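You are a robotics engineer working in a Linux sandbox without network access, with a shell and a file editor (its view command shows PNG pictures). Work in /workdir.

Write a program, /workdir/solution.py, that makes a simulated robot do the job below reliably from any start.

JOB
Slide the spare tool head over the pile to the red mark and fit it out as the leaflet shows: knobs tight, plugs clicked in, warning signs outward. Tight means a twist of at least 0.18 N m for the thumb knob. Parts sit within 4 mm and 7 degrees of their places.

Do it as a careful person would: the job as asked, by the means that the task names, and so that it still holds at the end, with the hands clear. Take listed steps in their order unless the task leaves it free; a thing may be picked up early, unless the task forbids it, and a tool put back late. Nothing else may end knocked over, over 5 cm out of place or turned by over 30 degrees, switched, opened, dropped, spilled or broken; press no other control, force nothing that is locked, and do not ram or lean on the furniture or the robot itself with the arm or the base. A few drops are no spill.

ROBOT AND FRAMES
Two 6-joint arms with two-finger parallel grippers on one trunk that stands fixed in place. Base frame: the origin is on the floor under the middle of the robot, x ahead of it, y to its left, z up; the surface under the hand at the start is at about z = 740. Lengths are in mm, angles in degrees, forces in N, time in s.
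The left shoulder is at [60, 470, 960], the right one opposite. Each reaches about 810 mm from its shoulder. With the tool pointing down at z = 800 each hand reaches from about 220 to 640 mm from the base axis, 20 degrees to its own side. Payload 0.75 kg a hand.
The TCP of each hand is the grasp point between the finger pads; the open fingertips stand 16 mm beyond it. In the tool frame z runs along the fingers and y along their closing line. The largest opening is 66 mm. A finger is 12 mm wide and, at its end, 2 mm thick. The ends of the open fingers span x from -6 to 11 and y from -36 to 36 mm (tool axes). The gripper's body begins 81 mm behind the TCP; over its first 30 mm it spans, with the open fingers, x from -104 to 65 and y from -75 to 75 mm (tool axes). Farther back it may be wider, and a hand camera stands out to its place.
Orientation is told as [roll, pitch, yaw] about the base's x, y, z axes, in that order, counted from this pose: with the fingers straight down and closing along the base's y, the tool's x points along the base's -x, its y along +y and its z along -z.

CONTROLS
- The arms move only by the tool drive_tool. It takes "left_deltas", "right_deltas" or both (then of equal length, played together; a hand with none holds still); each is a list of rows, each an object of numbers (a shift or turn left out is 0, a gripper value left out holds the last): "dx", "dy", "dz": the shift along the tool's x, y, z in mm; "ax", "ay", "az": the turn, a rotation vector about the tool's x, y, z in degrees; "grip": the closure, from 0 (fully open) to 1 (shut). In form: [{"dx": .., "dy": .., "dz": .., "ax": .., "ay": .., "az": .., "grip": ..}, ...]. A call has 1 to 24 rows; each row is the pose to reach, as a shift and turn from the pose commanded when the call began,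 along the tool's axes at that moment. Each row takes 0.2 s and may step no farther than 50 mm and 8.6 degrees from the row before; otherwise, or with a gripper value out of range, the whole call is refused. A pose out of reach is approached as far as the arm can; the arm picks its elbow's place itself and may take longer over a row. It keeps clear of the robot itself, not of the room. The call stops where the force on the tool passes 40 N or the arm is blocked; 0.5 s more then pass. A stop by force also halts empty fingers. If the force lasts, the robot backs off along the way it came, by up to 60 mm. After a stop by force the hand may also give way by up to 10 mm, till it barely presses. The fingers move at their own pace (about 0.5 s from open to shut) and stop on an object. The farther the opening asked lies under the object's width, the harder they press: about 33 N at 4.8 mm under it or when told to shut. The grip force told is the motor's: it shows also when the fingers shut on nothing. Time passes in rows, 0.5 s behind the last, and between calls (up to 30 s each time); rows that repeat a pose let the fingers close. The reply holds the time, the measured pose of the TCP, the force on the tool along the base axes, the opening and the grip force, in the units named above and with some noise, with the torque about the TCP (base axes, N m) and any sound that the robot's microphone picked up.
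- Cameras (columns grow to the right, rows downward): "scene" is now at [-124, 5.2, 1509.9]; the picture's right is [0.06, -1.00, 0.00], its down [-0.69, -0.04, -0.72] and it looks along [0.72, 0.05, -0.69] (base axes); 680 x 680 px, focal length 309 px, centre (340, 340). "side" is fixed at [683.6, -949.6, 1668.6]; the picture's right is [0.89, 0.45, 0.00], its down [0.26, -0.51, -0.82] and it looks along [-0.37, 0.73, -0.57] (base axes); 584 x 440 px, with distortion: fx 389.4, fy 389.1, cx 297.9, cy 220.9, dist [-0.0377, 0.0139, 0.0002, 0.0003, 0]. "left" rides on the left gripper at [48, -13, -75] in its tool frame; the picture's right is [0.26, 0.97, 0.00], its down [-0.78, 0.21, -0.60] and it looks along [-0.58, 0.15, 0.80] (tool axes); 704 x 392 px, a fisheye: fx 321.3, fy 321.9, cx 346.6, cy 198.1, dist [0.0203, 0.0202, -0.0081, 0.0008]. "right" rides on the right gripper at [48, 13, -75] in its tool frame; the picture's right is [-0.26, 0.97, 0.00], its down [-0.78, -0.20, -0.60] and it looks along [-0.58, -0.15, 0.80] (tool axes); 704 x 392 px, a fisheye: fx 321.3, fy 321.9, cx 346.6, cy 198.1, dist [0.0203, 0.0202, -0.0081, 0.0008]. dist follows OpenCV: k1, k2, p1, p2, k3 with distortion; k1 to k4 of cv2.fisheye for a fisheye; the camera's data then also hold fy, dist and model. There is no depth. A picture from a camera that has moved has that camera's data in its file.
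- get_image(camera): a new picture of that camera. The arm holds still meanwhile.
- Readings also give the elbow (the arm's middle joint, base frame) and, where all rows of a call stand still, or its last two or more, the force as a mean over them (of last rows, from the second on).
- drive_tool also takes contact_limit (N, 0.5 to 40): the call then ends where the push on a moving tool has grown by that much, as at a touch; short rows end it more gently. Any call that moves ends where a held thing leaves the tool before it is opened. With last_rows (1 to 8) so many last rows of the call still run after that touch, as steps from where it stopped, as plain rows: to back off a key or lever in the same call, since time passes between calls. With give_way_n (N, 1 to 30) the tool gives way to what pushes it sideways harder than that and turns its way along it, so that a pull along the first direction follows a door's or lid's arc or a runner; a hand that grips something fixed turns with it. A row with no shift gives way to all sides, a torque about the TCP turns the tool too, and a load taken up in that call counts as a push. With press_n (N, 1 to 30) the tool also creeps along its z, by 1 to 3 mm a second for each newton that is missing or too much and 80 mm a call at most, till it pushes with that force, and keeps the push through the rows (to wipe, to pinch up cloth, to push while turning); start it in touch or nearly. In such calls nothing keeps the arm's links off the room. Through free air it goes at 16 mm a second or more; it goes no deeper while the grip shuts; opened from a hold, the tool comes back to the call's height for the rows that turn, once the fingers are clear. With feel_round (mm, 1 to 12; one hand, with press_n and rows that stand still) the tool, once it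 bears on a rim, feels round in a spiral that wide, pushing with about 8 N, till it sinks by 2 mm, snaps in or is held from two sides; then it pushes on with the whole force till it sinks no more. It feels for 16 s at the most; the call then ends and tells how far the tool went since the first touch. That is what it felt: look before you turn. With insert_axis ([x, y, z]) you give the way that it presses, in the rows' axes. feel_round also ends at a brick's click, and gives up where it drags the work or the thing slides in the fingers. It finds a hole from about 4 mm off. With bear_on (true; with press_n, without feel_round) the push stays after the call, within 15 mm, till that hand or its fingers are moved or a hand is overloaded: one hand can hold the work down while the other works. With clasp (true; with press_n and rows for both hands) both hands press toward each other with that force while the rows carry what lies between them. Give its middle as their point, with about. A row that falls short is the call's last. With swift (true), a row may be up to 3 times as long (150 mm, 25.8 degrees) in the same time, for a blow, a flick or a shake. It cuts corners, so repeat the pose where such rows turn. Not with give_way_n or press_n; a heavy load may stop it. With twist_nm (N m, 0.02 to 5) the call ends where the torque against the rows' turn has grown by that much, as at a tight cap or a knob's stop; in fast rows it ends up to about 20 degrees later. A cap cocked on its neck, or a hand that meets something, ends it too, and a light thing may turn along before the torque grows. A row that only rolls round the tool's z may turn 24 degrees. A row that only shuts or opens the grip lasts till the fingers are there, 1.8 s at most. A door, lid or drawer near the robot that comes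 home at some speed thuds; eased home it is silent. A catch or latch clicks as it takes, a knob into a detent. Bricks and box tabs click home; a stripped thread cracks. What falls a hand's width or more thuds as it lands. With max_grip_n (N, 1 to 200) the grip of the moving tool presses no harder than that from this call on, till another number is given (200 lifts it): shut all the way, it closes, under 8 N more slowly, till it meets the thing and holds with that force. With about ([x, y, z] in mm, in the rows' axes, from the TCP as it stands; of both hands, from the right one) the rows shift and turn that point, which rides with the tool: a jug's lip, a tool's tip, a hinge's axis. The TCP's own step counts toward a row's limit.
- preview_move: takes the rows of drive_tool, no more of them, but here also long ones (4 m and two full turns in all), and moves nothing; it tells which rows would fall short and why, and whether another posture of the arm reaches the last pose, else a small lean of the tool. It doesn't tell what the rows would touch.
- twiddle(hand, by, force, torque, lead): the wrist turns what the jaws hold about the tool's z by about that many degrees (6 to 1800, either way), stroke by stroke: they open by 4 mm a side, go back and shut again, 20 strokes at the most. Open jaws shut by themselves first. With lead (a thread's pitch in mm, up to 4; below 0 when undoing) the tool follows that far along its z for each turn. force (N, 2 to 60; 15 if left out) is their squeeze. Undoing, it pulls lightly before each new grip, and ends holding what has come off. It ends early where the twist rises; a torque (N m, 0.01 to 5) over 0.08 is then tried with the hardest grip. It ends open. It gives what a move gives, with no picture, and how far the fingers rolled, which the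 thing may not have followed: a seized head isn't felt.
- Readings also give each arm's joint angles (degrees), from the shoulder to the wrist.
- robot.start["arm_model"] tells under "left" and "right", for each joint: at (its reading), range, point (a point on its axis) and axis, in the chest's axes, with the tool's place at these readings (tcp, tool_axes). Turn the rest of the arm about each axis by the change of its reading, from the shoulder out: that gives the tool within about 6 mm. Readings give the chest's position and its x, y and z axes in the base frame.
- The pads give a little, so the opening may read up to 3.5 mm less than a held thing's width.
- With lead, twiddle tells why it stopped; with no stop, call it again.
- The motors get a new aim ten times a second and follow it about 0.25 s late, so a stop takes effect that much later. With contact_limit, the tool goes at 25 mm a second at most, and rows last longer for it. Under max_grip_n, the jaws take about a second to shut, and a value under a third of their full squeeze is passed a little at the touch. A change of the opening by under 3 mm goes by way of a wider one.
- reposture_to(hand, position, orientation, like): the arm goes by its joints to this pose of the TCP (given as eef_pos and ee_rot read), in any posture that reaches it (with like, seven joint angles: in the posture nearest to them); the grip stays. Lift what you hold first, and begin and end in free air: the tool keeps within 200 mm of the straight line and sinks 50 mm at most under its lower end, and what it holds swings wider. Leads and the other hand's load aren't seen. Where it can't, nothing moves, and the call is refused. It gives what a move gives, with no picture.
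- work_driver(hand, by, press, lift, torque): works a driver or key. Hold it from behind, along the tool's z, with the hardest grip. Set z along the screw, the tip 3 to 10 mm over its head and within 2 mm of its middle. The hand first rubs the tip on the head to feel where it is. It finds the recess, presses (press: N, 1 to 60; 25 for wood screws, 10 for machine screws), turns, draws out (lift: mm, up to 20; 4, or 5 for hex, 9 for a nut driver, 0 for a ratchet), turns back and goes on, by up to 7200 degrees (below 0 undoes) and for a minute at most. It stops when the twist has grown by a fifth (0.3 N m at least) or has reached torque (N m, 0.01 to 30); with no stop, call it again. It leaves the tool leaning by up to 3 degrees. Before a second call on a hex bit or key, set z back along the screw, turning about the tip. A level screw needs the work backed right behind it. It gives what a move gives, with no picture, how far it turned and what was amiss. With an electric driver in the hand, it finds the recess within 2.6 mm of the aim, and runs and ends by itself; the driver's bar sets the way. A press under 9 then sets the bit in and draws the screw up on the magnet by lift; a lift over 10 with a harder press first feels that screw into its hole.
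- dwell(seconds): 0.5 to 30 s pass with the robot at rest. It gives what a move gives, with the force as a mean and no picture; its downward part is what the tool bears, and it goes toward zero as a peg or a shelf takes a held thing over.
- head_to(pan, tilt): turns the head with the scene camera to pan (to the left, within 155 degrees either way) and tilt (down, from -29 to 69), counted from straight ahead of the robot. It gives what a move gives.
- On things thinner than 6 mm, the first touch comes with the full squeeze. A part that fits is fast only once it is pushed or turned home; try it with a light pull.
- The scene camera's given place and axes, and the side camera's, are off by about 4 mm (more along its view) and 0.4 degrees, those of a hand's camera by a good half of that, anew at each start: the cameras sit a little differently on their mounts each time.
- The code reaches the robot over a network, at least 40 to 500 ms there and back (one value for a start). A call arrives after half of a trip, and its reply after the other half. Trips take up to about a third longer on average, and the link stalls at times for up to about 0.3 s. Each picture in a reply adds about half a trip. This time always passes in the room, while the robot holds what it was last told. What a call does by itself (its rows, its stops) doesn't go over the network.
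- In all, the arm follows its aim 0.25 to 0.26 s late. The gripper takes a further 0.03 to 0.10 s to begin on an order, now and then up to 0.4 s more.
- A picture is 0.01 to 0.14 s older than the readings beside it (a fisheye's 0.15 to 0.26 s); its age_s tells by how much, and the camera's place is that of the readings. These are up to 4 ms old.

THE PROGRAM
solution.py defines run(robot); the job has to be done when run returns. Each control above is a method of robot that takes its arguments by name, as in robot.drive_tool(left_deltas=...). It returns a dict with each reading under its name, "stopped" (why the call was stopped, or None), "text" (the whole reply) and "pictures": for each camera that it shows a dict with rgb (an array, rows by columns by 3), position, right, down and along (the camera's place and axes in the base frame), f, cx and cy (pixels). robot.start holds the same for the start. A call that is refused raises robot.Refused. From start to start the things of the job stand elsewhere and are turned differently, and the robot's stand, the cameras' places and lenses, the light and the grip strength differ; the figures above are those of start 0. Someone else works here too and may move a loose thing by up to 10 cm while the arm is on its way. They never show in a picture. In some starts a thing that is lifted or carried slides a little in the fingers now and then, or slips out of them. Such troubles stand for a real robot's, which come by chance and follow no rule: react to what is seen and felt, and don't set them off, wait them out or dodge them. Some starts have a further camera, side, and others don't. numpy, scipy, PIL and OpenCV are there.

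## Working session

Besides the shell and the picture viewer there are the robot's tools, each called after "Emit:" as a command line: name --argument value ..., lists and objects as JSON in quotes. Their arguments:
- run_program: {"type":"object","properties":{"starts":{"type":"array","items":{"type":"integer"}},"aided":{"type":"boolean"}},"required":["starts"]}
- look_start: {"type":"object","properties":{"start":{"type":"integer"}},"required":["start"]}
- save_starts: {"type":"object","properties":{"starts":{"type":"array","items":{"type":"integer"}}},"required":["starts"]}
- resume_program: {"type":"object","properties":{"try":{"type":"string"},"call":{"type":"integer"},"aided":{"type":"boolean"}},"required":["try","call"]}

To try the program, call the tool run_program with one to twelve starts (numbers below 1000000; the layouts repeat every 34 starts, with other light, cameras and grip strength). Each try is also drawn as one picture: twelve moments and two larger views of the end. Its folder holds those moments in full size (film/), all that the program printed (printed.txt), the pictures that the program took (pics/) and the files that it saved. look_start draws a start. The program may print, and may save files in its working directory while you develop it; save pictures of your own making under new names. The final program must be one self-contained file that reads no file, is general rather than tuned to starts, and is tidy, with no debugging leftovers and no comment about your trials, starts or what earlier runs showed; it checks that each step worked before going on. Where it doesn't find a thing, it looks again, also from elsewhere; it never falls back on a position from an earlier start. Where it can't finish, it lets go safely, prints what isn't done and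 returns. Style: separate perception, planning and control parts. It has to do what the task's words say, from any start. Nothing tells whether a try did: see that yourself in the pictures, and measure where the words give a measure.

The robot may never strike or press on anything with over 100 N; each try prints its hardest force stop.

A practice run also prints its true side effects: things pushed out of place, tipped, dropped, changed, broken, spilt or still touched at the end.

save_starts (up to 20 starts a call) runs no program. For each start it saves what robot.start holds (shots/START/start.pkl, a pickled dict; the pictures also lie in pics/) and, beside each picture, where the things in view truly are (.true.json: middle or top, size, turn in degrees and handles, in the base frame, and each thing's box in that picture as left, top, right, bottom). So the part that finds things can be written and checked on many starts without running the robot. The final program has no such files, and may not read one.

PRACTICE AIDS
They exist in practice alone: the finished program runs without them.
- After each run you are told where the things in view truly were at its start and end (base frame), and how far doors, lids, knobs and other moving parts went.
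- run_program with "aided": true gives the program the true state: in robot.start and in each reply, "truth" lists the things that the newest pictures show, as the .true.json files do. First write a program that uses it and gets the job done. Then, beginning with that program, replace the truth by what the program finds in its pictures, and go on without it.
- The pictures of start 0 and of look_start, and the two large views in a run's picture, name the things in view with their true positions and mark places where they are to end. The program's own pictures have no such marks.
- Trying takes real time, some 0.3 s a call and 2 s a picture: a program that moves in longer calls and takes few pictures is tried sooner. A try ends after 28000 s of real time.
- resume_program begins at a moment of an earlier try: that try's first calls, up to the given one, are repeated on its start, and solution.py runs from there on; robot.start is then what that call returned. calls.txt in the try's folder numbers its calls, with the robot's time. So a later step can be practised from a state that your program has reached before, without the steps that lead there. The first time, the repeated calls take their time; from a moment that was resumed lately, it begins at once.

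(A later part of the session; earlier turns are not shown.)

Emit:
run_program --starts '[0,3,9,16,17,19]' --aided true

```text
start 0: the program ran to its end; ended at 236 s after 123 calls; force stops 0; side effects: none; picture: runs/033_start0/film.png
truly, at the start (base frame, mm): lifting sucker middle [757.0, 316.0, 777.0], turned -130.0 degrees; forwarding sucker middle [457.0, 593.0, 777.0], turned -115.0 degrees; sheet separator middle [640.0, -42.0, 774.0], turned 159.0 degrees; rear guide middle [495.0, -190.0, 777.0], turned -90.0 degrees; lifting sucker middle [618.0, 409.0, 777.0], turned 89.0 degrees; forwarding sucker middle [429.0, 327.0, 777.0], turned -104.0 degrees; sheet separator middle [332.0, -364.0, 774.0], turned 14.0 degrees; rear guide middle [495.0, -280.0, 777.0], turned -90.0 degrees; sucker guard middle [565.0, -235.0, 764.0], turned -90.0 degrees; blower nozzle middle [340.0, 171.0, 763.0], turned -76.0 degrees; thumb knob middle [672.0, -200.0, 754.0], turned -36.0 degrees; blower nozzle middle [648.0, 225.0, 763.0], turned 153.0 degrees; thumb knob middle [322.0, -118.0, 754.0], turned 168.0 degrees; vacuum valve middle [353.0, 83.0, 761.0], turned 22.0 degrees; spare tool head middle [489.0, 121.0, 836.0], slid to 0.0 (shut 0.0, open 40.0)
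truly, at the end (base frame, mm): lifting sucker middle [757.0, 316.0, 777.0], turned -130.0 degrees; forwarding sucker middle [457.0, 593.0, 777.0], turned -115.0 degrees; sheet separator middle [645.0, -39.0, 758.0], turned 160.0 degrees; rear guide middle [495.0, -190.0, 777.0], turned -90.0 degrees; lifting sucker middle [618.0, 409.0, 777.0], turned 89.0 degrees; forwarding sucker middle [429.0, 327.0, 777.0], turned -104.0 degrees; sheet separator middle [415.0, -5.0, 809.0], turned -90.0 degrees; rear guide middle [495.0, -280.0, 777.0], turned -90.0 degrees; sucker guard middle [565.0, -235.0, 764.0], turned -90.0 degrees; blower nozzle middle [340.0, 171.0, 763.0], turned -76.0 degrees; thumb knob middle [672.0, -200.0, 754.0], turned -36.0 degrees; blower nozzle middle [648.0, 225.0, 763.0], turned 153.0 degrees; thumb knob middle [322.0, -118.0, 754.0], turned 168.0 degrees; vacuum valve middle [353.0, 83.0, 761.0], turned 22.0 degrees
truly, parts that move: spare tool head slides from 0 (shut) to 40 (open) mm: 0 at the start, 0 to 39.9 on the way, 39.9 at the end
Trying again: the sheet separator was missed by the fingers.
Not done: 1 x sheet separator not fitted; 2 x thumb knob not fitted; 2 x lifting sucker not fitted; 2 x forwarding sucker not fitted; 1 x vacuum valve not fitted; 2 x blower nozzle not fitted; 1 x sucker guard not fitted; 2 x rear guide not fitted.

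start 3: the program ran to its end; ended at 1604 s after 802 calls; force stops 0; side effects: none; picture: runs/033_start3/film.png
truly, at the start (base frame, mm): lifting sucker middle [617.0, 461.0, 777.0], turned 50.0 degrees; forwarding sucker middle [361.0, 309.0, 777.0], turned -110.0 degrees; sheet separator middle [550.0, -385.0, 774.0], turned 166.0 degrees; rear guide middle [495.0, -190.0, 777.0], turned -90.0 degrees; lifting sucker middle [349.0, 248.0, 777.0], turned 58.0 degrees; forwarding sucker middle [300.0, 419.0, 777.0], turned 42.0 degrees; sheet separator middle [615.0, -229.0, 774.0], turned 45.0 degrees; rear guide middle [495.0, -280.0, 777.0], turned -90.0 degrees; sucker guard middle [565.0, -235.0, 764.0], turned -90.0 degrees; blower nozzle middle [718.0, 262.0, 763.0], turned 41.0 degrees; thumb knob middle [375.0, -34.0, 754.0], turned -107.0 degrees; blower nozzle middle [662.0, 303.0, 763.0], turned -125.0 degrees; thumb knob middle [336.0, -92.0, 754.0], turned -98.0 degrees; vacuum valve middle [289.0, 121.0, 761.0], turned -164.0 degrees; spare tool head middle [489.0, 121.0, 836.0], slid to 0.0 (shut 0.0, open 40.0); leaflet middle [768.0, 8.0, 873.0], turned -92.0 degrees
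truly, at the end (base frame, mm): lifting sucker middle [480.0, 57.0, 829.0], turned -20.0 degrees; forwarding sucker middle [481.0, 7.0, 829.0], turned -150.0 degrees; sheet separator middle [413.0, -6.0, 809.0], turned -90.0 degrees; rear guide middle [473.0, 203.0, 825.0], turned -90.0 degrees; lifting sucker middle [480.0, 105.0, 829.0], turned 57.0 degrees; forwarding sucker middle [481.0, 155.0, 829.0], turned 11.0 degrees; sheet separator middle [414.0, 165.0, 809.0], turned -90.0 degrees; rear guide middle [473.0, -43.0, 825.0], turned -90.0 degrees; sucker guard middle [455.0, 81.0, 864.0], turned -90.0 degrees; blower nozzle middle [432.0, 102.0, 840.0], turned 50.0 degrees; thumb knob middle [432.0, -6.0, 858.0], turned -139.0 degrees; blower nozzle middle [432.0, 58.0, 840.0], turned -108.0 degrees; thumb knob middle [432.0, 166.0, 858.0], turned -118.0 degrees; vacuum valve middle [536.0, 50.0, 854.0], turned -115.0 degrees
truly, parts that move: spare tool head slides from 0 (shut) to 40 (open) mm: 0 at the start, 0 to 40.8 on the way, 39.9 at the end
Trying again: the rear guide slipped out of the left hand.
Not done: 1 x rear guide not fitted.

start 9: the program ran to its end; ended at 1292 s after 699 calls; force stops 0; side effects: none; picture: runs/033_start9/film.png
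truly, at the start (base frame, mm): lifting sucker middle [349.0, 322.0, 777.0], turned 156.0 degrees; forwarding sucker middle [351.0, 36.0, 777.0], turned -10.0 degrees; sheet separator middle [377.0, -347.0, 774.0], turned 110.0 degrees; rear guide middle [495.0, -290.0, 777.0], turned -90.0 degrees; lifting sucker middle [459.0, 225.0, 777.0], turned -121.0 degrees; forwarding sucker middle [468.0, 472.0, 777.0], turned -27.0 degrees; sheet separator middle [641.0, -362.0, 774.0], turned -11.0 degrees; rear guide middle [495.0, -380.0, 777.0], turned -90.0 degrees; sucker guard middle [565.0, -335.0, 764.0], turned -90.0 degrees; blower nozzle middle [353.0, 117.0, 763.0], turned -175.0 degrees; thumb knob middle [340.0, -139.0, 754.0], turned 97.0 degrees; blower nozzle middle [552.0, 235.0, 763.0], turned -48.0 degrees; thumb knob middle [327.0, -402.0, 754.0], turned -8.0 degrees; vacuum valve middle [294.0, 272.0, 761.0], turned 112.0 degrees; spare tool head middle [489.0, 21.0, 836.0], slid to 0.0 (shut 0.0, open 40.0)
truly, at the end (base frame, mm): lifting sucker middle [481.0, -44.0, 829.0], turned 45.0 degrees; forwarding sucker middle [483.0, -95.0, 829.0], turned -30.0 degrees; sheet separator middle [414.0, -107.0, 809.0], turned -90.0 degrees; rear guide middle [474.0, 103.0, 825.0], turned -90.0 degrees; lifting sucker middle [479.0, 5.0, 829.0], turned -159.0 degrees; forwarding sucker middle [483.0, 54.0, 829.0], turned -70.0 degrees; sheet separator middle [414.0, 65.0, 809.0], turned -90.0 degrees; rear guide middle [474.0, -143.0, 825.0], turned -90.0 degrees; sucker guard middle [454.0, -19.0, 864.0], turned -90.0 degrees; blower nozzle middle [432.0, 2.0, 839.0], turned -172.0 degrees; thumb knob middle [432.0, 66.0, 858.0], turned 61.0 degrees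; blower nozzle middle [432.0, -42.0, 840.0], turned -38.0 degrees; thumb knob middle [432.0, -106.0, 858.0], turned -18.0 degrees; vacuum valve middle [536.0, -50.0, 853.0], turned 1.0 degrees
truly, parts that move: spare tool head slides from 0 (shut) to 40 (open) mm: 0 at the start, 0 to 42 on the way, 40 at the end
The head stands at the mark and is fitted out.

start 16: the program ran to its end; ended at 1258 s after 862 calls; force stops 0; side effects: none; picture: runs/033_start16/film.png
truly, at the start (base frame, mm): lifting sucker middle [306.0, 371.0, 777.0], turned 174.0 degrees; forwarding sucker middle [699.0, 341.0, 777.0], turned -167.0 degrees; sheet separator middle [315.0, -2.0, 774.0], turned 77.0 degrees; rear guide middle [495.0, -340.0, 777.0], turned -90.0 degrees; lifting sucker middle [302.0, 207.0, 777.0], turned -104.0 degrees; forwarding sucker middle [418.0, 463.0, 777.0], turned -6.0 degrees; sheet separator middle [519.0, -271.0, 774.0], turned 66.0 degrees; rear guide middle [495.0, -430.0, 777.0], turned -90.0 degrees; sucker guard middle [565.0, -385.0, 764.0], turned -90.0 degrees; blower nozzle middle [388.0, 99.0, 763.0], turned 133.0 degrees; thumb knob middle [312.0, -227.0, 754.0], turned 40.0 degrees; blower nozzle middle [587.0, 239.0, 766.0], turned 1.0 degrees; thumb knob middle [321.0, -300.0, 754.0], turned -166.0 degrees; vacuum valve middle [696.0, 291.0, 761.0], turned 78.0 degrees; spare tool head middle [489.0, -29.0, 836.0], slid to 0.0 (shut 0.0, open 40.0)
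truly, at the end (base frame, mm): lifting sucker middle [480.0, -46.0, 829.0], turned 75.0 degrees; forwarding sucker middle [483.0, 2.0, 829.0], turned 162.0 degrees; sheet separator middle [413.0, 14.0, 809.0], turned -91.0 degrees; rear guide middle [473.0, 51.0, 825.0], turned -90.0 degrees; lifting sucker middle [480.0, -94.0, 829.0], turned -46.0 degrees; forwarding sucker middle [483.0, -144.0, 829.0], turned -87.0 degrees; sheet separator middle [413.0, -158.0, 809.0], turned -90.0 degrees; rear guide middle [473.0, -195.0, 825.0], turned -90.0 degrees; sucker guard middle [454.0, -70.0, 864.0], turned -90.0 degrees; blower nozzle middle [432.0, -93.0, 839.0], turned 52.0 degrees; thumb knob middle [432.0, 15.0, 858.0], turned -48.0 degrees; blower nozzle middle [432.0, -49.0, 839.0], turned -37.0 degrees; thumb knob middle [432.0, -157.0, 858.0], turned 165.0 degrees; vacuum valve middle [536.0, -101.0, 854.0], turned 110.0 degrees
truly, parts that move: spare tool head slides from 0 (shut) to 40 (open) mm: 0 at the start, 0 to 44.3 on the way, 40.9 at the end
The head stands at the mark and is fitted out.

start 17: the program ran to its end; ended at 1267 s after 824 calls; force stops 0; side effects: none; picture: runs/033_start17/film.png
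truly, at the start (base frame, mm): lifting sucker middle [323.0, 139.0, 777.0], turned -95.0 degrees; forwarding sucker middle [599.0, 274.0, 777.0], turned -18.0 degrees; sheet separator middle [642.0, -274.0, 774.0], turned -157.0 degrees; rear guide middle [495.0, -290.0, 777.0], turned -90.0 degrees; lifting sucker middle [377.0, 204.0, 777.0], turned 155.0 degrees; forwarding sucker middle [383.0, 5.0, 777.0], turned -114.0 degrees; sheet separator middle [295.0, -420.0, 774.0], turned 3.0 degrees; rear guide middle [495.0, -380.0, 777.0], turned -90.0 degrees; sucker guard middle [565.0, -335.0, 764.0], turned -90.0 degrees; blower nozzle middle [353.0, 362.0, 766.0], turned 19.0 degrees; thumb knob middle [299.0, -274.0, 754.0], turned -80.0 degrees; blower nozzle middle [356.0, 85.0, 763.0], turned 113.0 degrees; thumb knob middle [386.0, -365.0, 754.0], turned 179.0 degrees; vacuum valve middle [477.0, 186.0, 771.0], turned 84.0 degrees; spare tool head middle [489.0, 21.0, 836.0], slid to 0.0 (shut 0.0, open 40.0)
truly, at the end (base frame, mm): lifting sucker middle [480.0, -43.0, 829.0], turned -124.0 degrees; forwarding sucker middle [481.0, 54.0, 829.0], turned -38.0 degrees; sheet separator middle [414.0, 65.0, 809.0], turned -90.0 degrees; rear guide middle [473.0, 103.0, 825.0], turned -90.0 degrees; lifting sucker middle [480.0, 3.0, 829.0], turned 145.0 degrees; forwarding sucker middle [481.0, -95.0, 829.0], turned -114.0 degrees; sheet separator middle [413.0, -105.0, 809.0], turned -90.0 degrees; rear guide middle [474.0, -144.0, 825.0], turned -90.0 degrees; sucker guard middle [454.0, -20.0, 864.0], turned -90.0 degrees; blower nozzle middle [432.0, 2.0, 840.0], turned -134.0 degrees; thumb knob middle [432.0, -106.0, 858.0], turned -104.0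 degrees; blower nozzle middle [432.0, -42.0, 840.0], turned 79.0 degrees; thumb knob middle [432.0, 66.0, 858.0], turned -93.0 degrees; vacuum valve middle [536.0, -50.0, 854.0], turned 149.0 degrees
truly, parts that move: spare tool head slides from 0 (shut) to 40 (open) mm: 0 at the start, 0 to 43 on the way, 40.2 at the end
Trying again: the blower nozzle is not where it was.
Trying again: the blower nozzle is not where it was.
Trying again: the blower nozzle is not where it was.
Trying again: the rear guide is not where it was.
The head stands at the mark and is fitted out.

start 19: the program ran to its end; ended at 245 s after 117 calls; force stops 0; side effects: none; picture: runs/033_start19/film.png
truly, at the start (base frame, mm): lifting sucker middle [335.0, -117.0, 777.0], turned 171.0 degrees; forwarding sucker middle [501.0, 128.0, 777.0], turned -165.0 degrees; sheet separator middle [621.0, -290.0, 774.0], turned 33.0 degrees; rear guide middle [495.0, -390.0, 777.0], turned -90.0 degrees; lifting sucker middle [291.0, 129.0, 777.0], turned -151.0 degrees; forwarding sucker middle [667.0, 134.0, 777.0], turned 47.0 degrees; sheet separator middle [368.0, -393.0, 774.0], turned -172.0 degrees; rear guide middle [495.0, -480.0, 777.0], turned -90.0 degrees; sucker guard middle [565.0, -435.0, 764.0], turned -90.0 degrees; blower nozzle middle [591.0, 368.0, 763.0], turned 117.0 degrees; thumb knob middle [354.0, -267.0, 754.0], turned 179.0 degrees; blower nozzle middle [281.0, 322.0, 763.0], turned 96.0 degrees; thumb knob middle [457.0, -606.0, 754.0], turned 148.0 degrees; vacuum valve middle [290.0, 230.0, 761.0], turned 141.0 degrees; spare tool head middle [489.0, -79.0, 836.0], slid to 0.0 (shut 0.0, open 40.0)
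truly, at the end (base frame, mm): lifting sucker middle [335.0, -117.0, 777.0], turned 171.0 degrees; forwarding sucker middle [501.0, 128.0, 777.0], turned -165.0 degrees; sheet separator middle [626.0, -230.0, 758.0], turned 145.0 degrees; rear guide middle [495.0, -390.0, 777.0], turned -90.0 degrees; lifting sucker middle [291.0, 129.0, 777.0], turned -151.0 degrees; forwarding sucker middle [667.0, 134.0, 777.0], turned 47.0 degrees; sheet separator middle [415.0, -205.0, 809.0], turned -90.0 degrees; rear guide middle [495.0, -480.0, 777.0], turned -90.0 degrees; sucker guard middle [565.0, -435.0, 764.0], turned -90.0 degrees; blower nozzle middle [591.0, 368.0, 763.0], turned 117.0 degrees; thumb knob middle [354.0, -267.0, 754.0], turned 179.0 degrees; blower nozzle middle [281.0, 322.0, 763.0], turned 96.0 degrees; thumb knob middle [457.0, -606.0, 754.0], turned 148.0 degrees; vacuum valve middle [290.0, 230.0, 761.0], turned 141.0 degrees
truly, parts that move: spare tool head slides from 0 (shut) to 40 (open) mm: 0 at the start, 0 to 39.9 on the way, 39.9 at the end
Trying again: the sheet separator was missed by the fingers.
Not done: 1 x sheet separator not fitted; 2 x thumb knob not fitted; 2 x lifting sucker not fitted; 2 x forwarding sucker not fitted; 1 x vacuum valve not fitted; 2 x blower nozzle not fitted; 1 x sucker guard not fitted; 2 x rear guide not fitted.
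```

```bash
cd /workdir && wc -l src/* && ls runs | tail -12
```

```text
    18 src/00_head.py
   252 src/10_geometry.py
    76 src/15_linkage.py
    51 src/20_models.py
    71 src/22_fixture.py
   158 src/24_parts.py
    96 src/30_bench.py
   232 src/40_camera.py
   137 src/42_calibration.py
    69 src/44_parts_seen.py
   160 src/46_search.py
   393 src/50_planning.py
   201 src/60_arm.py
   335 src/70_hand.py
   260 src/80_job.py
  2509 total
032_start16
032_start17
032_start19
032_start2
032_start6
032_start8
033_start0
033_start16
033_start17
033_start19
033_start3
033_start9
```

```bash
cd /workdir && cat lg.py && python lg.py 033 | head -150
```

```text
"summary of runs: python lg.py RUN"
import sys,glob,re
for d in sorted(glob.glob(f'runs/{sys.argv[1]}*')):
    out=[]; cur=None
    for l in open(d+'/log.txt'):
        if l.startswith('== searched'): out.append('S('+l.split()[2]+l[l.index('missing')+7:].strip().replace('[]','')+')')
        elif l.startswith('== slide'): out.append('slide')
        elif l.startswith('== tighten'): w=l.split(); cur=[f'T{w[2][0]}{w[3]}',0,'']; out.append(cur)
        elif l.startswith('=='): w=l.split(); cur=[w[1]+w[2]+w[3][0]+'+'*(int(w[4])-1),0,'']; out.append(cur)
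        elif l.startswith('>>>'): out.append('<'+l[4:].strip().replace('Trying again: ','')+'>')
        elif 'tip to' in l and cur and cur[0][0]!='T':
            m=re.findall(r'-?\d+\.\d',l); 
            if prev.startswith('   settle'): cur[1]+=1
        elif 'twist' in l and cur: cur[2]=':'+l.split()[1]
        elif l.startswith('   !') and 'snap' not in l: out.append('!'+l[l.index('['):][:70].strip())
        elif l.startswith('real') or 'Error' in l: out.append(l.strip())
        prev=l
    print(d[5:],' '.join(o if isinstance(o,str) else o[0]+(f'x{o[1]}' if o[1]>1 else '')+o[2] for o in out))
033_start0 S(26) slide ss0r square0r ss1r++ <the sheet separator was missed by the fingers.> S(3) <Not done: 1 x sheet separator not fitted; 2 x thumb knob not fitted; 2 x lifting sucker not fitted; 2 x forwarding sucker not fitted; 1 x vacuum valve not fitted; 2 x blower nozzle not fitted; 1 x sucker guard not fitted; 2 x rear guide not fitted.> real time 198 robot 235.8 MB 321 cpu 44
033_start16 S(26) slide ss1r square0l ss0r tk0rx2 Tr0:0.43 tk1r Tl12:0.44 ls1l ls0lx3 fs1l fs0l+ fs0r vv0l bn1lx2 slide bn0lx2 slide sg0rx2 rg0r rg1rx3 <The head stands at the mark and is fitted out.> real time 1325 robot 1257.7 MB 316 cpu 89
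033_start17 S(26) slide ss0r ss1r square0l tk0r Tr0:0.36 tk1r Tl0:0.35 ls0r ls1l fs1l fs0r vv0lx3 slide bn0rx2 bn1l <the blower nozzle is not where it was.> S(3) bn1l <the blower nozzle is not where it was.> S(3) bn1l <the blower nozzle is not where it was.> S(3) bn1l sg0r rg0r rg1r+ rg1l <the rear guide is not where it was.> S(3) rg1l+ rg1l slide <The head stands at the mark and is fitted out.> real time 1309 robot 1266.7 MB 316 cpu 104
033_start19 S(26) slide ss0r ss1r <the sheet separator was missed by the fingers.> S(3) <Not done: 1 x sheet separator not fitted; 2 x thumb knob not fitted; 2 x lifting sucker not fitted; 2 x forwarding sucker not fitted; 1 x vacuum valve not fitted; 2 x blower nozzle not fitted; 1 x sucker guard not fitted; 2 x rear guide not fitted.> real time 184 robot 244.6 MB 317 cpu 36
033_start3 S(26) slide ss0r ss1r+ ss1l square0l tk1l Tl0:0.5 tk0r Tr12:0.51 ls1l ls0l fs1l fs0l vv0l bn0l bn1l slide sg0rx2 rg0r rg1r+ rg1l !['stopped in row 4 (left hand): the held thing left the tool; the comm <the rear guide slipped out of the left hand.> S(21['rg']) <Not done: 1 x rear guide not fitted.> real time 1501 robot 1603.8 MB 322 cpu 131
033_start9 S(26) slide ss0r square0r ss1r square0l tk0r Tr0:0.5 tk1l Tl0:0.45 ls1l ls0l fs0r fs1l vv0l bn1r bn0l slide sg0r rg0r rg1r+ rg1l <The head stands at the mark and is fitted out.> real time 1230 robot 1291.9 MB 323 cpu 71
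```

```bash
cd /workdir && cat src/70_hand.py
```

```text
# =============================================================================
# Control: a hand that looks, takes, carries and fits parts
# =============================================================================

SEEN = 0.35                 # the least share of a part's edges that a picture has to bear out
BITING, TIGHT = 0.2, 0.29   # N m that the wrist reads, its own friction included, as a knob seats and once it is tight
SEARCH = [0 * UP] * 2 + [radius * rot_z(angle)[:, 0] for radius, count in ((1.0, 6), (2.0, 9))
                         for angle in np.arange(count) * 360 / count]


class Lost(Trouble):
    """A part is not where it was believed."""

    def __init__(self, part, how):
        super().__init__(f"the {part.kind.name} {how}")
        self.part = part


class Hand(Arm):
    """An arm with its camera and planner, and the part that it holds.

    A place is given as a function that tells its pose, since seats ride with the head.
    """

    def __init__(self, robot, side, bench):
        super().__init__(robot, side)
        self.bench, self.planner = bench, Planner(side, self.calibration, bench)
        self.part, self.hold = None, None       # the held part and its pose in the tool's frame
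        self.grasp, self.held_width = 0, 0.0

    # -- looking and moving about ------------------------------------------------

    def look(self):
        """Take a picture, and learn from the fixture in it where the hand and the head truly are."""
        self._follow()
        view, bench = self.picture(), self.bench
        start, doubt = view.pose, self.calibration.doubt(self.joints)
        view.fit = fit_camera(view, bench.fixture(), bench.part_things(), doubt)
        shift = head_shift(view, bench.head, bench.things()[1:])
        if shift:
            bench.move_head(shift)
            view.pose = start
            view.fit = fit_camera(view, bench.fixture(), bench.part_things(), doubt)
        if view.fit:
            self.calibration.learn(self.joints, view.pose, view.fit.covariance)
            self.drift = view.pose @ inverse(self.calibration.camera(self.joints))
        return view

    def _follow(self):
        if self.part:
            self.part.pose = self.tool @ self.hold

    def drive(self, aims, **options):
        done = super().drive(aims, **options)
        self._follow()
        if self.part and self.width < self.held_width - min(3.0, 0.6 * self.held_width):
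            part, self.part = self.part, None
            raise Lost(part, f"slipped out of the {self.side} hand")
        return done

    def go(self, goal):
        """Travel to a pose by a clear way."""
        if self.adrift:
            self.anchor(self.tool)
        load = apply(self.hold, self.part.kind.skin) if self.part else None
        route = self.planner.route(self.tool, goal, self.width, self.bench.things(self.part), load)
        if norm(goal[:3, 3] - self.tool[:3, 3]) > 60:
            self.drift = np.eye(4)
        if not self.travel(route, pace=25 if self.part else 45):
            raise Trouble(f"the {self.side} hand was stopped on its way")

    @property
    def rest(self):
        return self.bench.base @ pose((330, self.outward * 500, 1060), leaning(self.outward * 5, 10))

    def park(self):
        if norm(self.tool[:3, 3] - self.rest[:3, 3]) > 40:
            self.go(self.rest)

    def back_off(self, stance):
        """Let go without strain, and draw the open hand away."""
        self.press(0 * UP, 2)
        self.part = None
        self.set_opening(stance.opening)
        self.line(shifted(self.tool, stance.way_out))

    # -- the head ------------------------------------------------------------------

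    def slide(self, stance):
        """Take the head's red handle and move it along its rails to the mark."""
        self.set_opening(stance.opening)
        self.go(stance.outside)
        self.look()
        handle = apply(stance.tool, PINCH)
        handle[1] = apply(self.bench.head, HANDLE)[1]
        self.line(shifted(stance.tool, handle - apply(stance.tool, PINCH)))
        self.settle(handle, PINCH, vec(1, 1, 3))
        self.set_opening(0, 20)
        start = apply(self.tool, PINCH)
        self.settle(start + (0, self.bench.head_miss, 0), PINCH, vec(3, 0.4, 3))
        self.bench.move_head((apply(self.tool, PINCH) - start)[1])
        self.back_off(stance)
        self.look()

    # -- taking ----------------------------------------------------------------------

    def take(self, part, transfer):
        kind, stance = part.kind, transfer.take
        self.set_opening(stance.opening)
        self.go(stance.outside)
        grasp = inverse(part.pose) @ stance.tool
        self._sight(part, 3.0)
        self.line(part.pose @ grasp)
        try:
            self._sight(part, 1.5)
            self.settle(apply(part.pose @ grasp, PINCH), PINCH, vec(0.7, 0.7, 1.2))
            self.set_opening(0, 200)
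            if not max(1.0, kind.widths[transfer.grasp] - 4) < self.width < stance.width + 4:
                raise Lost(part, "was missed by the fingers")
        except Trouble:
            self.back_off(stance)
            raise
        before = inverse(self.tool) @ part.pose
        self.part, self.hold = part, centred(before, kind, transfer.grasp)
        self.grasp, self.held_width = transfer.grasp, min(self.width, kind.widths[transfer.grasp] - 1)
        self.glide(LIFT * UP)
        turned = norm(twist_between(before, self.hold)[3:]) > 5
        self.watch_hold(*[before, blend(before, self.hold, 0.5)] * turned)

    def _sight(self, part, doubt):
        """See where the part is now, unless something hides it from here."""
        where, fit = fit_standing(self.look(), part, self.bench.things(part), doubt)
        if fit.count < 15:
            return
        if fit.support < SEEN:
            raise Lost(part, "is not where it was")
        shift = twist_between(part.pose, where) * ((1, 1, 0, 0, 0, 1) if part.upright else 1)
        part.pose = nudged(part.pose, shift, part.pose[:3, 3])

    def watch_hold(self, *guesses):
        """See how the part lies between the fingers."""
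        view, things = self.look(), self.bench.things(self.part)
        hold, fit = max((fit_held(view, self.part.kind, guess, things) for guess in (self.hold, *guesses)),
                        key=lambda pair: pair[1].support)
        if fit.support > SEEN:
            self.hold = hold
        self._follow()

    # -- putting ---------------------------------------------------------------------

    def bring(self, place, tool, height):
        """Carry the part till it hangs straight, at a height over its place. False if it will not."""
        kind = self.part.kind
        for _ in range(5):
            goal = shifted(holding(kind, place(), self.hold, tool), height * UP)
            miss = twist_between(self.tool, goal)
            if (angle_between(goal[:3, 2], tool[:3, 2]) > 25 or self.planner.strain(goal, 1.1) == np.inf
                    or min(self.planner.room(goal, self.width, self.bench.things(self.part))) < 1):
                return False
            if norm(miss[:3]) > 30:
                self.go(goal)
            elif norm(miss[3:]) > 1.2:
                self.line(goal)
            else:
                return True
            self.watch_hold()
        return norm(miss[3:]) < 2.5

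    def tip_miss(self, place):
        """Where the held part's tip is, from where it is to end."""
        tip = self.part.kind.tip
        return apply(self.tool @ self.hold, tip) - apply(place(), tip)

    def shift_tip(self, place, offset, pace=5):
        self.glide(offset - self.tip_miss(place), apply(self.hold, self.part.kind.tip), pace)

    def settle_tip(self, place, offset, slack=0.35):
        tip = self.part.kind.tip
        self.settle(apply(place(), tip) + offset, apply(self.hold, tip), vec(slack, slack, 1.2))

    def stand(self, spot, stance):
        """Stand or lay the part on the table, as straight as its hold allows."""
        part = self.part
        if not self.bring(lambda: spot, stance.tool, 12):
            self.go(shifted(stance.tool, 20 * UP))
            self.watch_hold()
        for height in (3.0, 1.0):
            lowest = apply(part.pose, part.kind.skin)[:, 2].min()
            self.settle(apply(self.tool, PINCH) + (height - lowest) * UP, PINCH, vec(3, 3, 0.8))
        self.part = None
        self.set_opening(stance.opening)
        self.back_off(stance)
        if spot[2, 2] > 0.9:
            part.pose = pose(part.pose[:3, 3] * (1, 1, 0), aligning(part.pose[:3, 2], UP) @ part.pose[:3, :3])
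        else:
            part.pose = self.bench.settled(part.kind, part.pose, 0)

    def put_away(self):
        """Raise the held part clear of the head, and put it on the table."""
        self.line(shifted(self.tool, np.clip(PLATE_TOP + 25 - self.part.pose[2, 3], 15, 90) * UP))
        self.watch_hold()
        rest = plan_rest(self.planner, self.part, self.grasp)
        if rest is None:
            raise Trouble(f"there is no room to put the {self.part.kind.name} down")
        self.stand(*rest)

    def enter(self, place, stance):
        """Set the part's tip into its hole, or onto its stud. Returns the offset that did it.

        The hold is judged beforehand, where the tip does not merge with the hole's wall.
        """
        kind = self.part.kind
        depth, high = min(5.0, kind.entry - kind.short + 1), kind.entry + 11

        def before():
            return shifted(place() @ kind.slant, kind.lead_in)

        for attempt, aside in enumerate(SEARCH):
            if attempt:
                self.shift_tip(place, high * UP + kind.lead_in + aside)
                self.watch_hold()
            if not self.bring(before, stance.tool, high):
                raise Trouble(f"the {kind.name} has slid too far in the fingers")
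            over = (kind.entry + 3) * UP + aside
            self.settle_tip(place, over)
            self.look()
            self.settle_tip(place, over)
            self.shift_tip(place, (kind.entry - depth) * UP + aside, pace=2.5)
            self.watch_hold()
            if self.tip_miss(place)[2] < kind.entry - depth / 2:
                return self.tip_miss(place) * (1, 1, 0)
            self.shift_tip(place, over + UP)
        raise Trouble(f"the {kind.name} did not go in")

    def fit(self, seat, stance):
        """Put the held part into one of its seats on the head, and let it go."""
        part, kind = self.part, self.part.kind

        def place():
            return self.bench.seat(kind, seat)

        for _ in range(3):
            self.clicked = False
            aside = self.enter(place, stance)
            if self._push_home(place, aside):
                self.back_off(stance)
                part.pose, part.seat, part.fast = shifted(place(), THREAD * UP * (kind is KNOB)), seat, self.clicked
                return
            self.shift_tip(place, (kind.entry + 11) * UP + aside)
            self.watch_hold()
        raise Trouble(f"the {kind.name} did not go home")

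    def _push_home(self, place, aside):
        """Lower the part that has entered. True once it has clicked in, or is deep enough to be let go."""
        kind = self.part.kind
        while self.tip_miss(place)[2] > kind.short + 1.5 and not self.clicked:
            height = self.tip_miss(place)[2]
            self.shift_tip(place, max(kind.short, height - 15) * UP + aside)
            if self.tip_miss(place)[2] > height - 1:
                break
        if not kind.clicks:
            return self.tip_miss(place)[2] < kind.short + 4
        for force in (6, 12, 18, 24):
            if not self.clicked:
                self.press(-force * UP)
        return self.clicked

    def square(self, separator, stance):
        """Push a separator's web flat against the plate's edge, which turns it straight."""
        self.set_opening(2)
        self.go(stance.outside)
        self.look()
        self.line(stance.tool)
        self.settle(apply(stance.tool, PINCH), PINCH, vec(2, 1, 1.5))
        x, _, z = apply(inverse(separator.pose) @ self.tool, finger_skins(self.width)).T
        self.glide(vec(WEB_FLUSH - x[z < SEPARATOR.height].max(), 0, 0), pace=2.5)
        self.press(vec(3, 0, 0))
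        self.line(stance.tool)
        self.line(stance.outside)

    # -- tightening ------------------------------------------------------------------

    def tighten(self, knob, stroke):
        """Turn a knob down its stud, stroke by stroke, till it takes the twist."""
        planned, middle = knob.pose[:3, 3].copy(), len(stroke.tools) // 2

        def path():
            return pose(knob.pose[:3, 3] - planned) @ stroke.tools

        self.set_opening(stroke.OPENING)
        self.go(shifted(path()[middle], 25 * UP))
        self.look()
        self.line(path()[middle])
        try:
            self.travel(path()[middle::-1], swift=True)
            for _ in range(3 + int(3000 / stroke.sweep)):
                self._sight_knob(knob)
                knob.fast = self._stroke(knob, path(), stroke)
                self.set_opening(stroke.OPENING)
                if knob.fast:
                    return
                self.travel(path()[::-1], swift=True)
            raise Trouble("a thumb knob did not come tight")
        finally:
            self.set_opening(stroke.OPENING)
            self.line(shifted(self.tool, 30 * UP))

    def _sight_knob(self, knob):
        where, fit = fit_seated(self.look(), knob, self.bench.things(knob))
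        height = where[2, 3] - self.bench.seat(KNOB, knob.seat)[2, 3]
        if fit.support > SEEN and -1.5 < height < THREAD + 3:
            knob.pose[2, 3] = where[2, 3]

    def _stroke(self, knob, tools, stroke):
        """Grip the knob and turn it along the poses. True once the twist is that of a tight knob."""
        axis = PINCH * (0, 0, 1)
        self.settle(apply(tools[0], axis), axis, vec(0.6, 0.6, 1.2))
        self.set_opening(0, 200)
        if abs(self.width - KNOB.widths[0]) > 4.5:
            raise Lost(knob, "is not on its stud")
        room = max(0.0, knob.pose[2, 3] - self.bench.seat(KNOB, knob.seat)[2, 3])
        sinks = np.minimum(np.arange(len(tools)) * stroke.STEP / 360 * KNOB_PITCH, room)
        knob.pose[2, 3] -= sinks[-1]
        helix = [shifted(tool, -sink * UP) for tool, sink in zip(tools, sinks)]
        twists, done = [], 1
        while done < len(helix):
            count = 1 if twists else 3 if room - sinks[done] < 1.3 else 16
            self.travel(helix[done:done + count], force=-2 * UP)
            done += count
            twists = twists + [self.twist] if self.twist > BITING and room < 3.5 else []
            if len(twists) > 1 and np.mean(twists[-2:]) > TIGHT + 0.06 or len(twists) > 3 and np.mean(twists) > TIGHT:
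                return True
        return False
```

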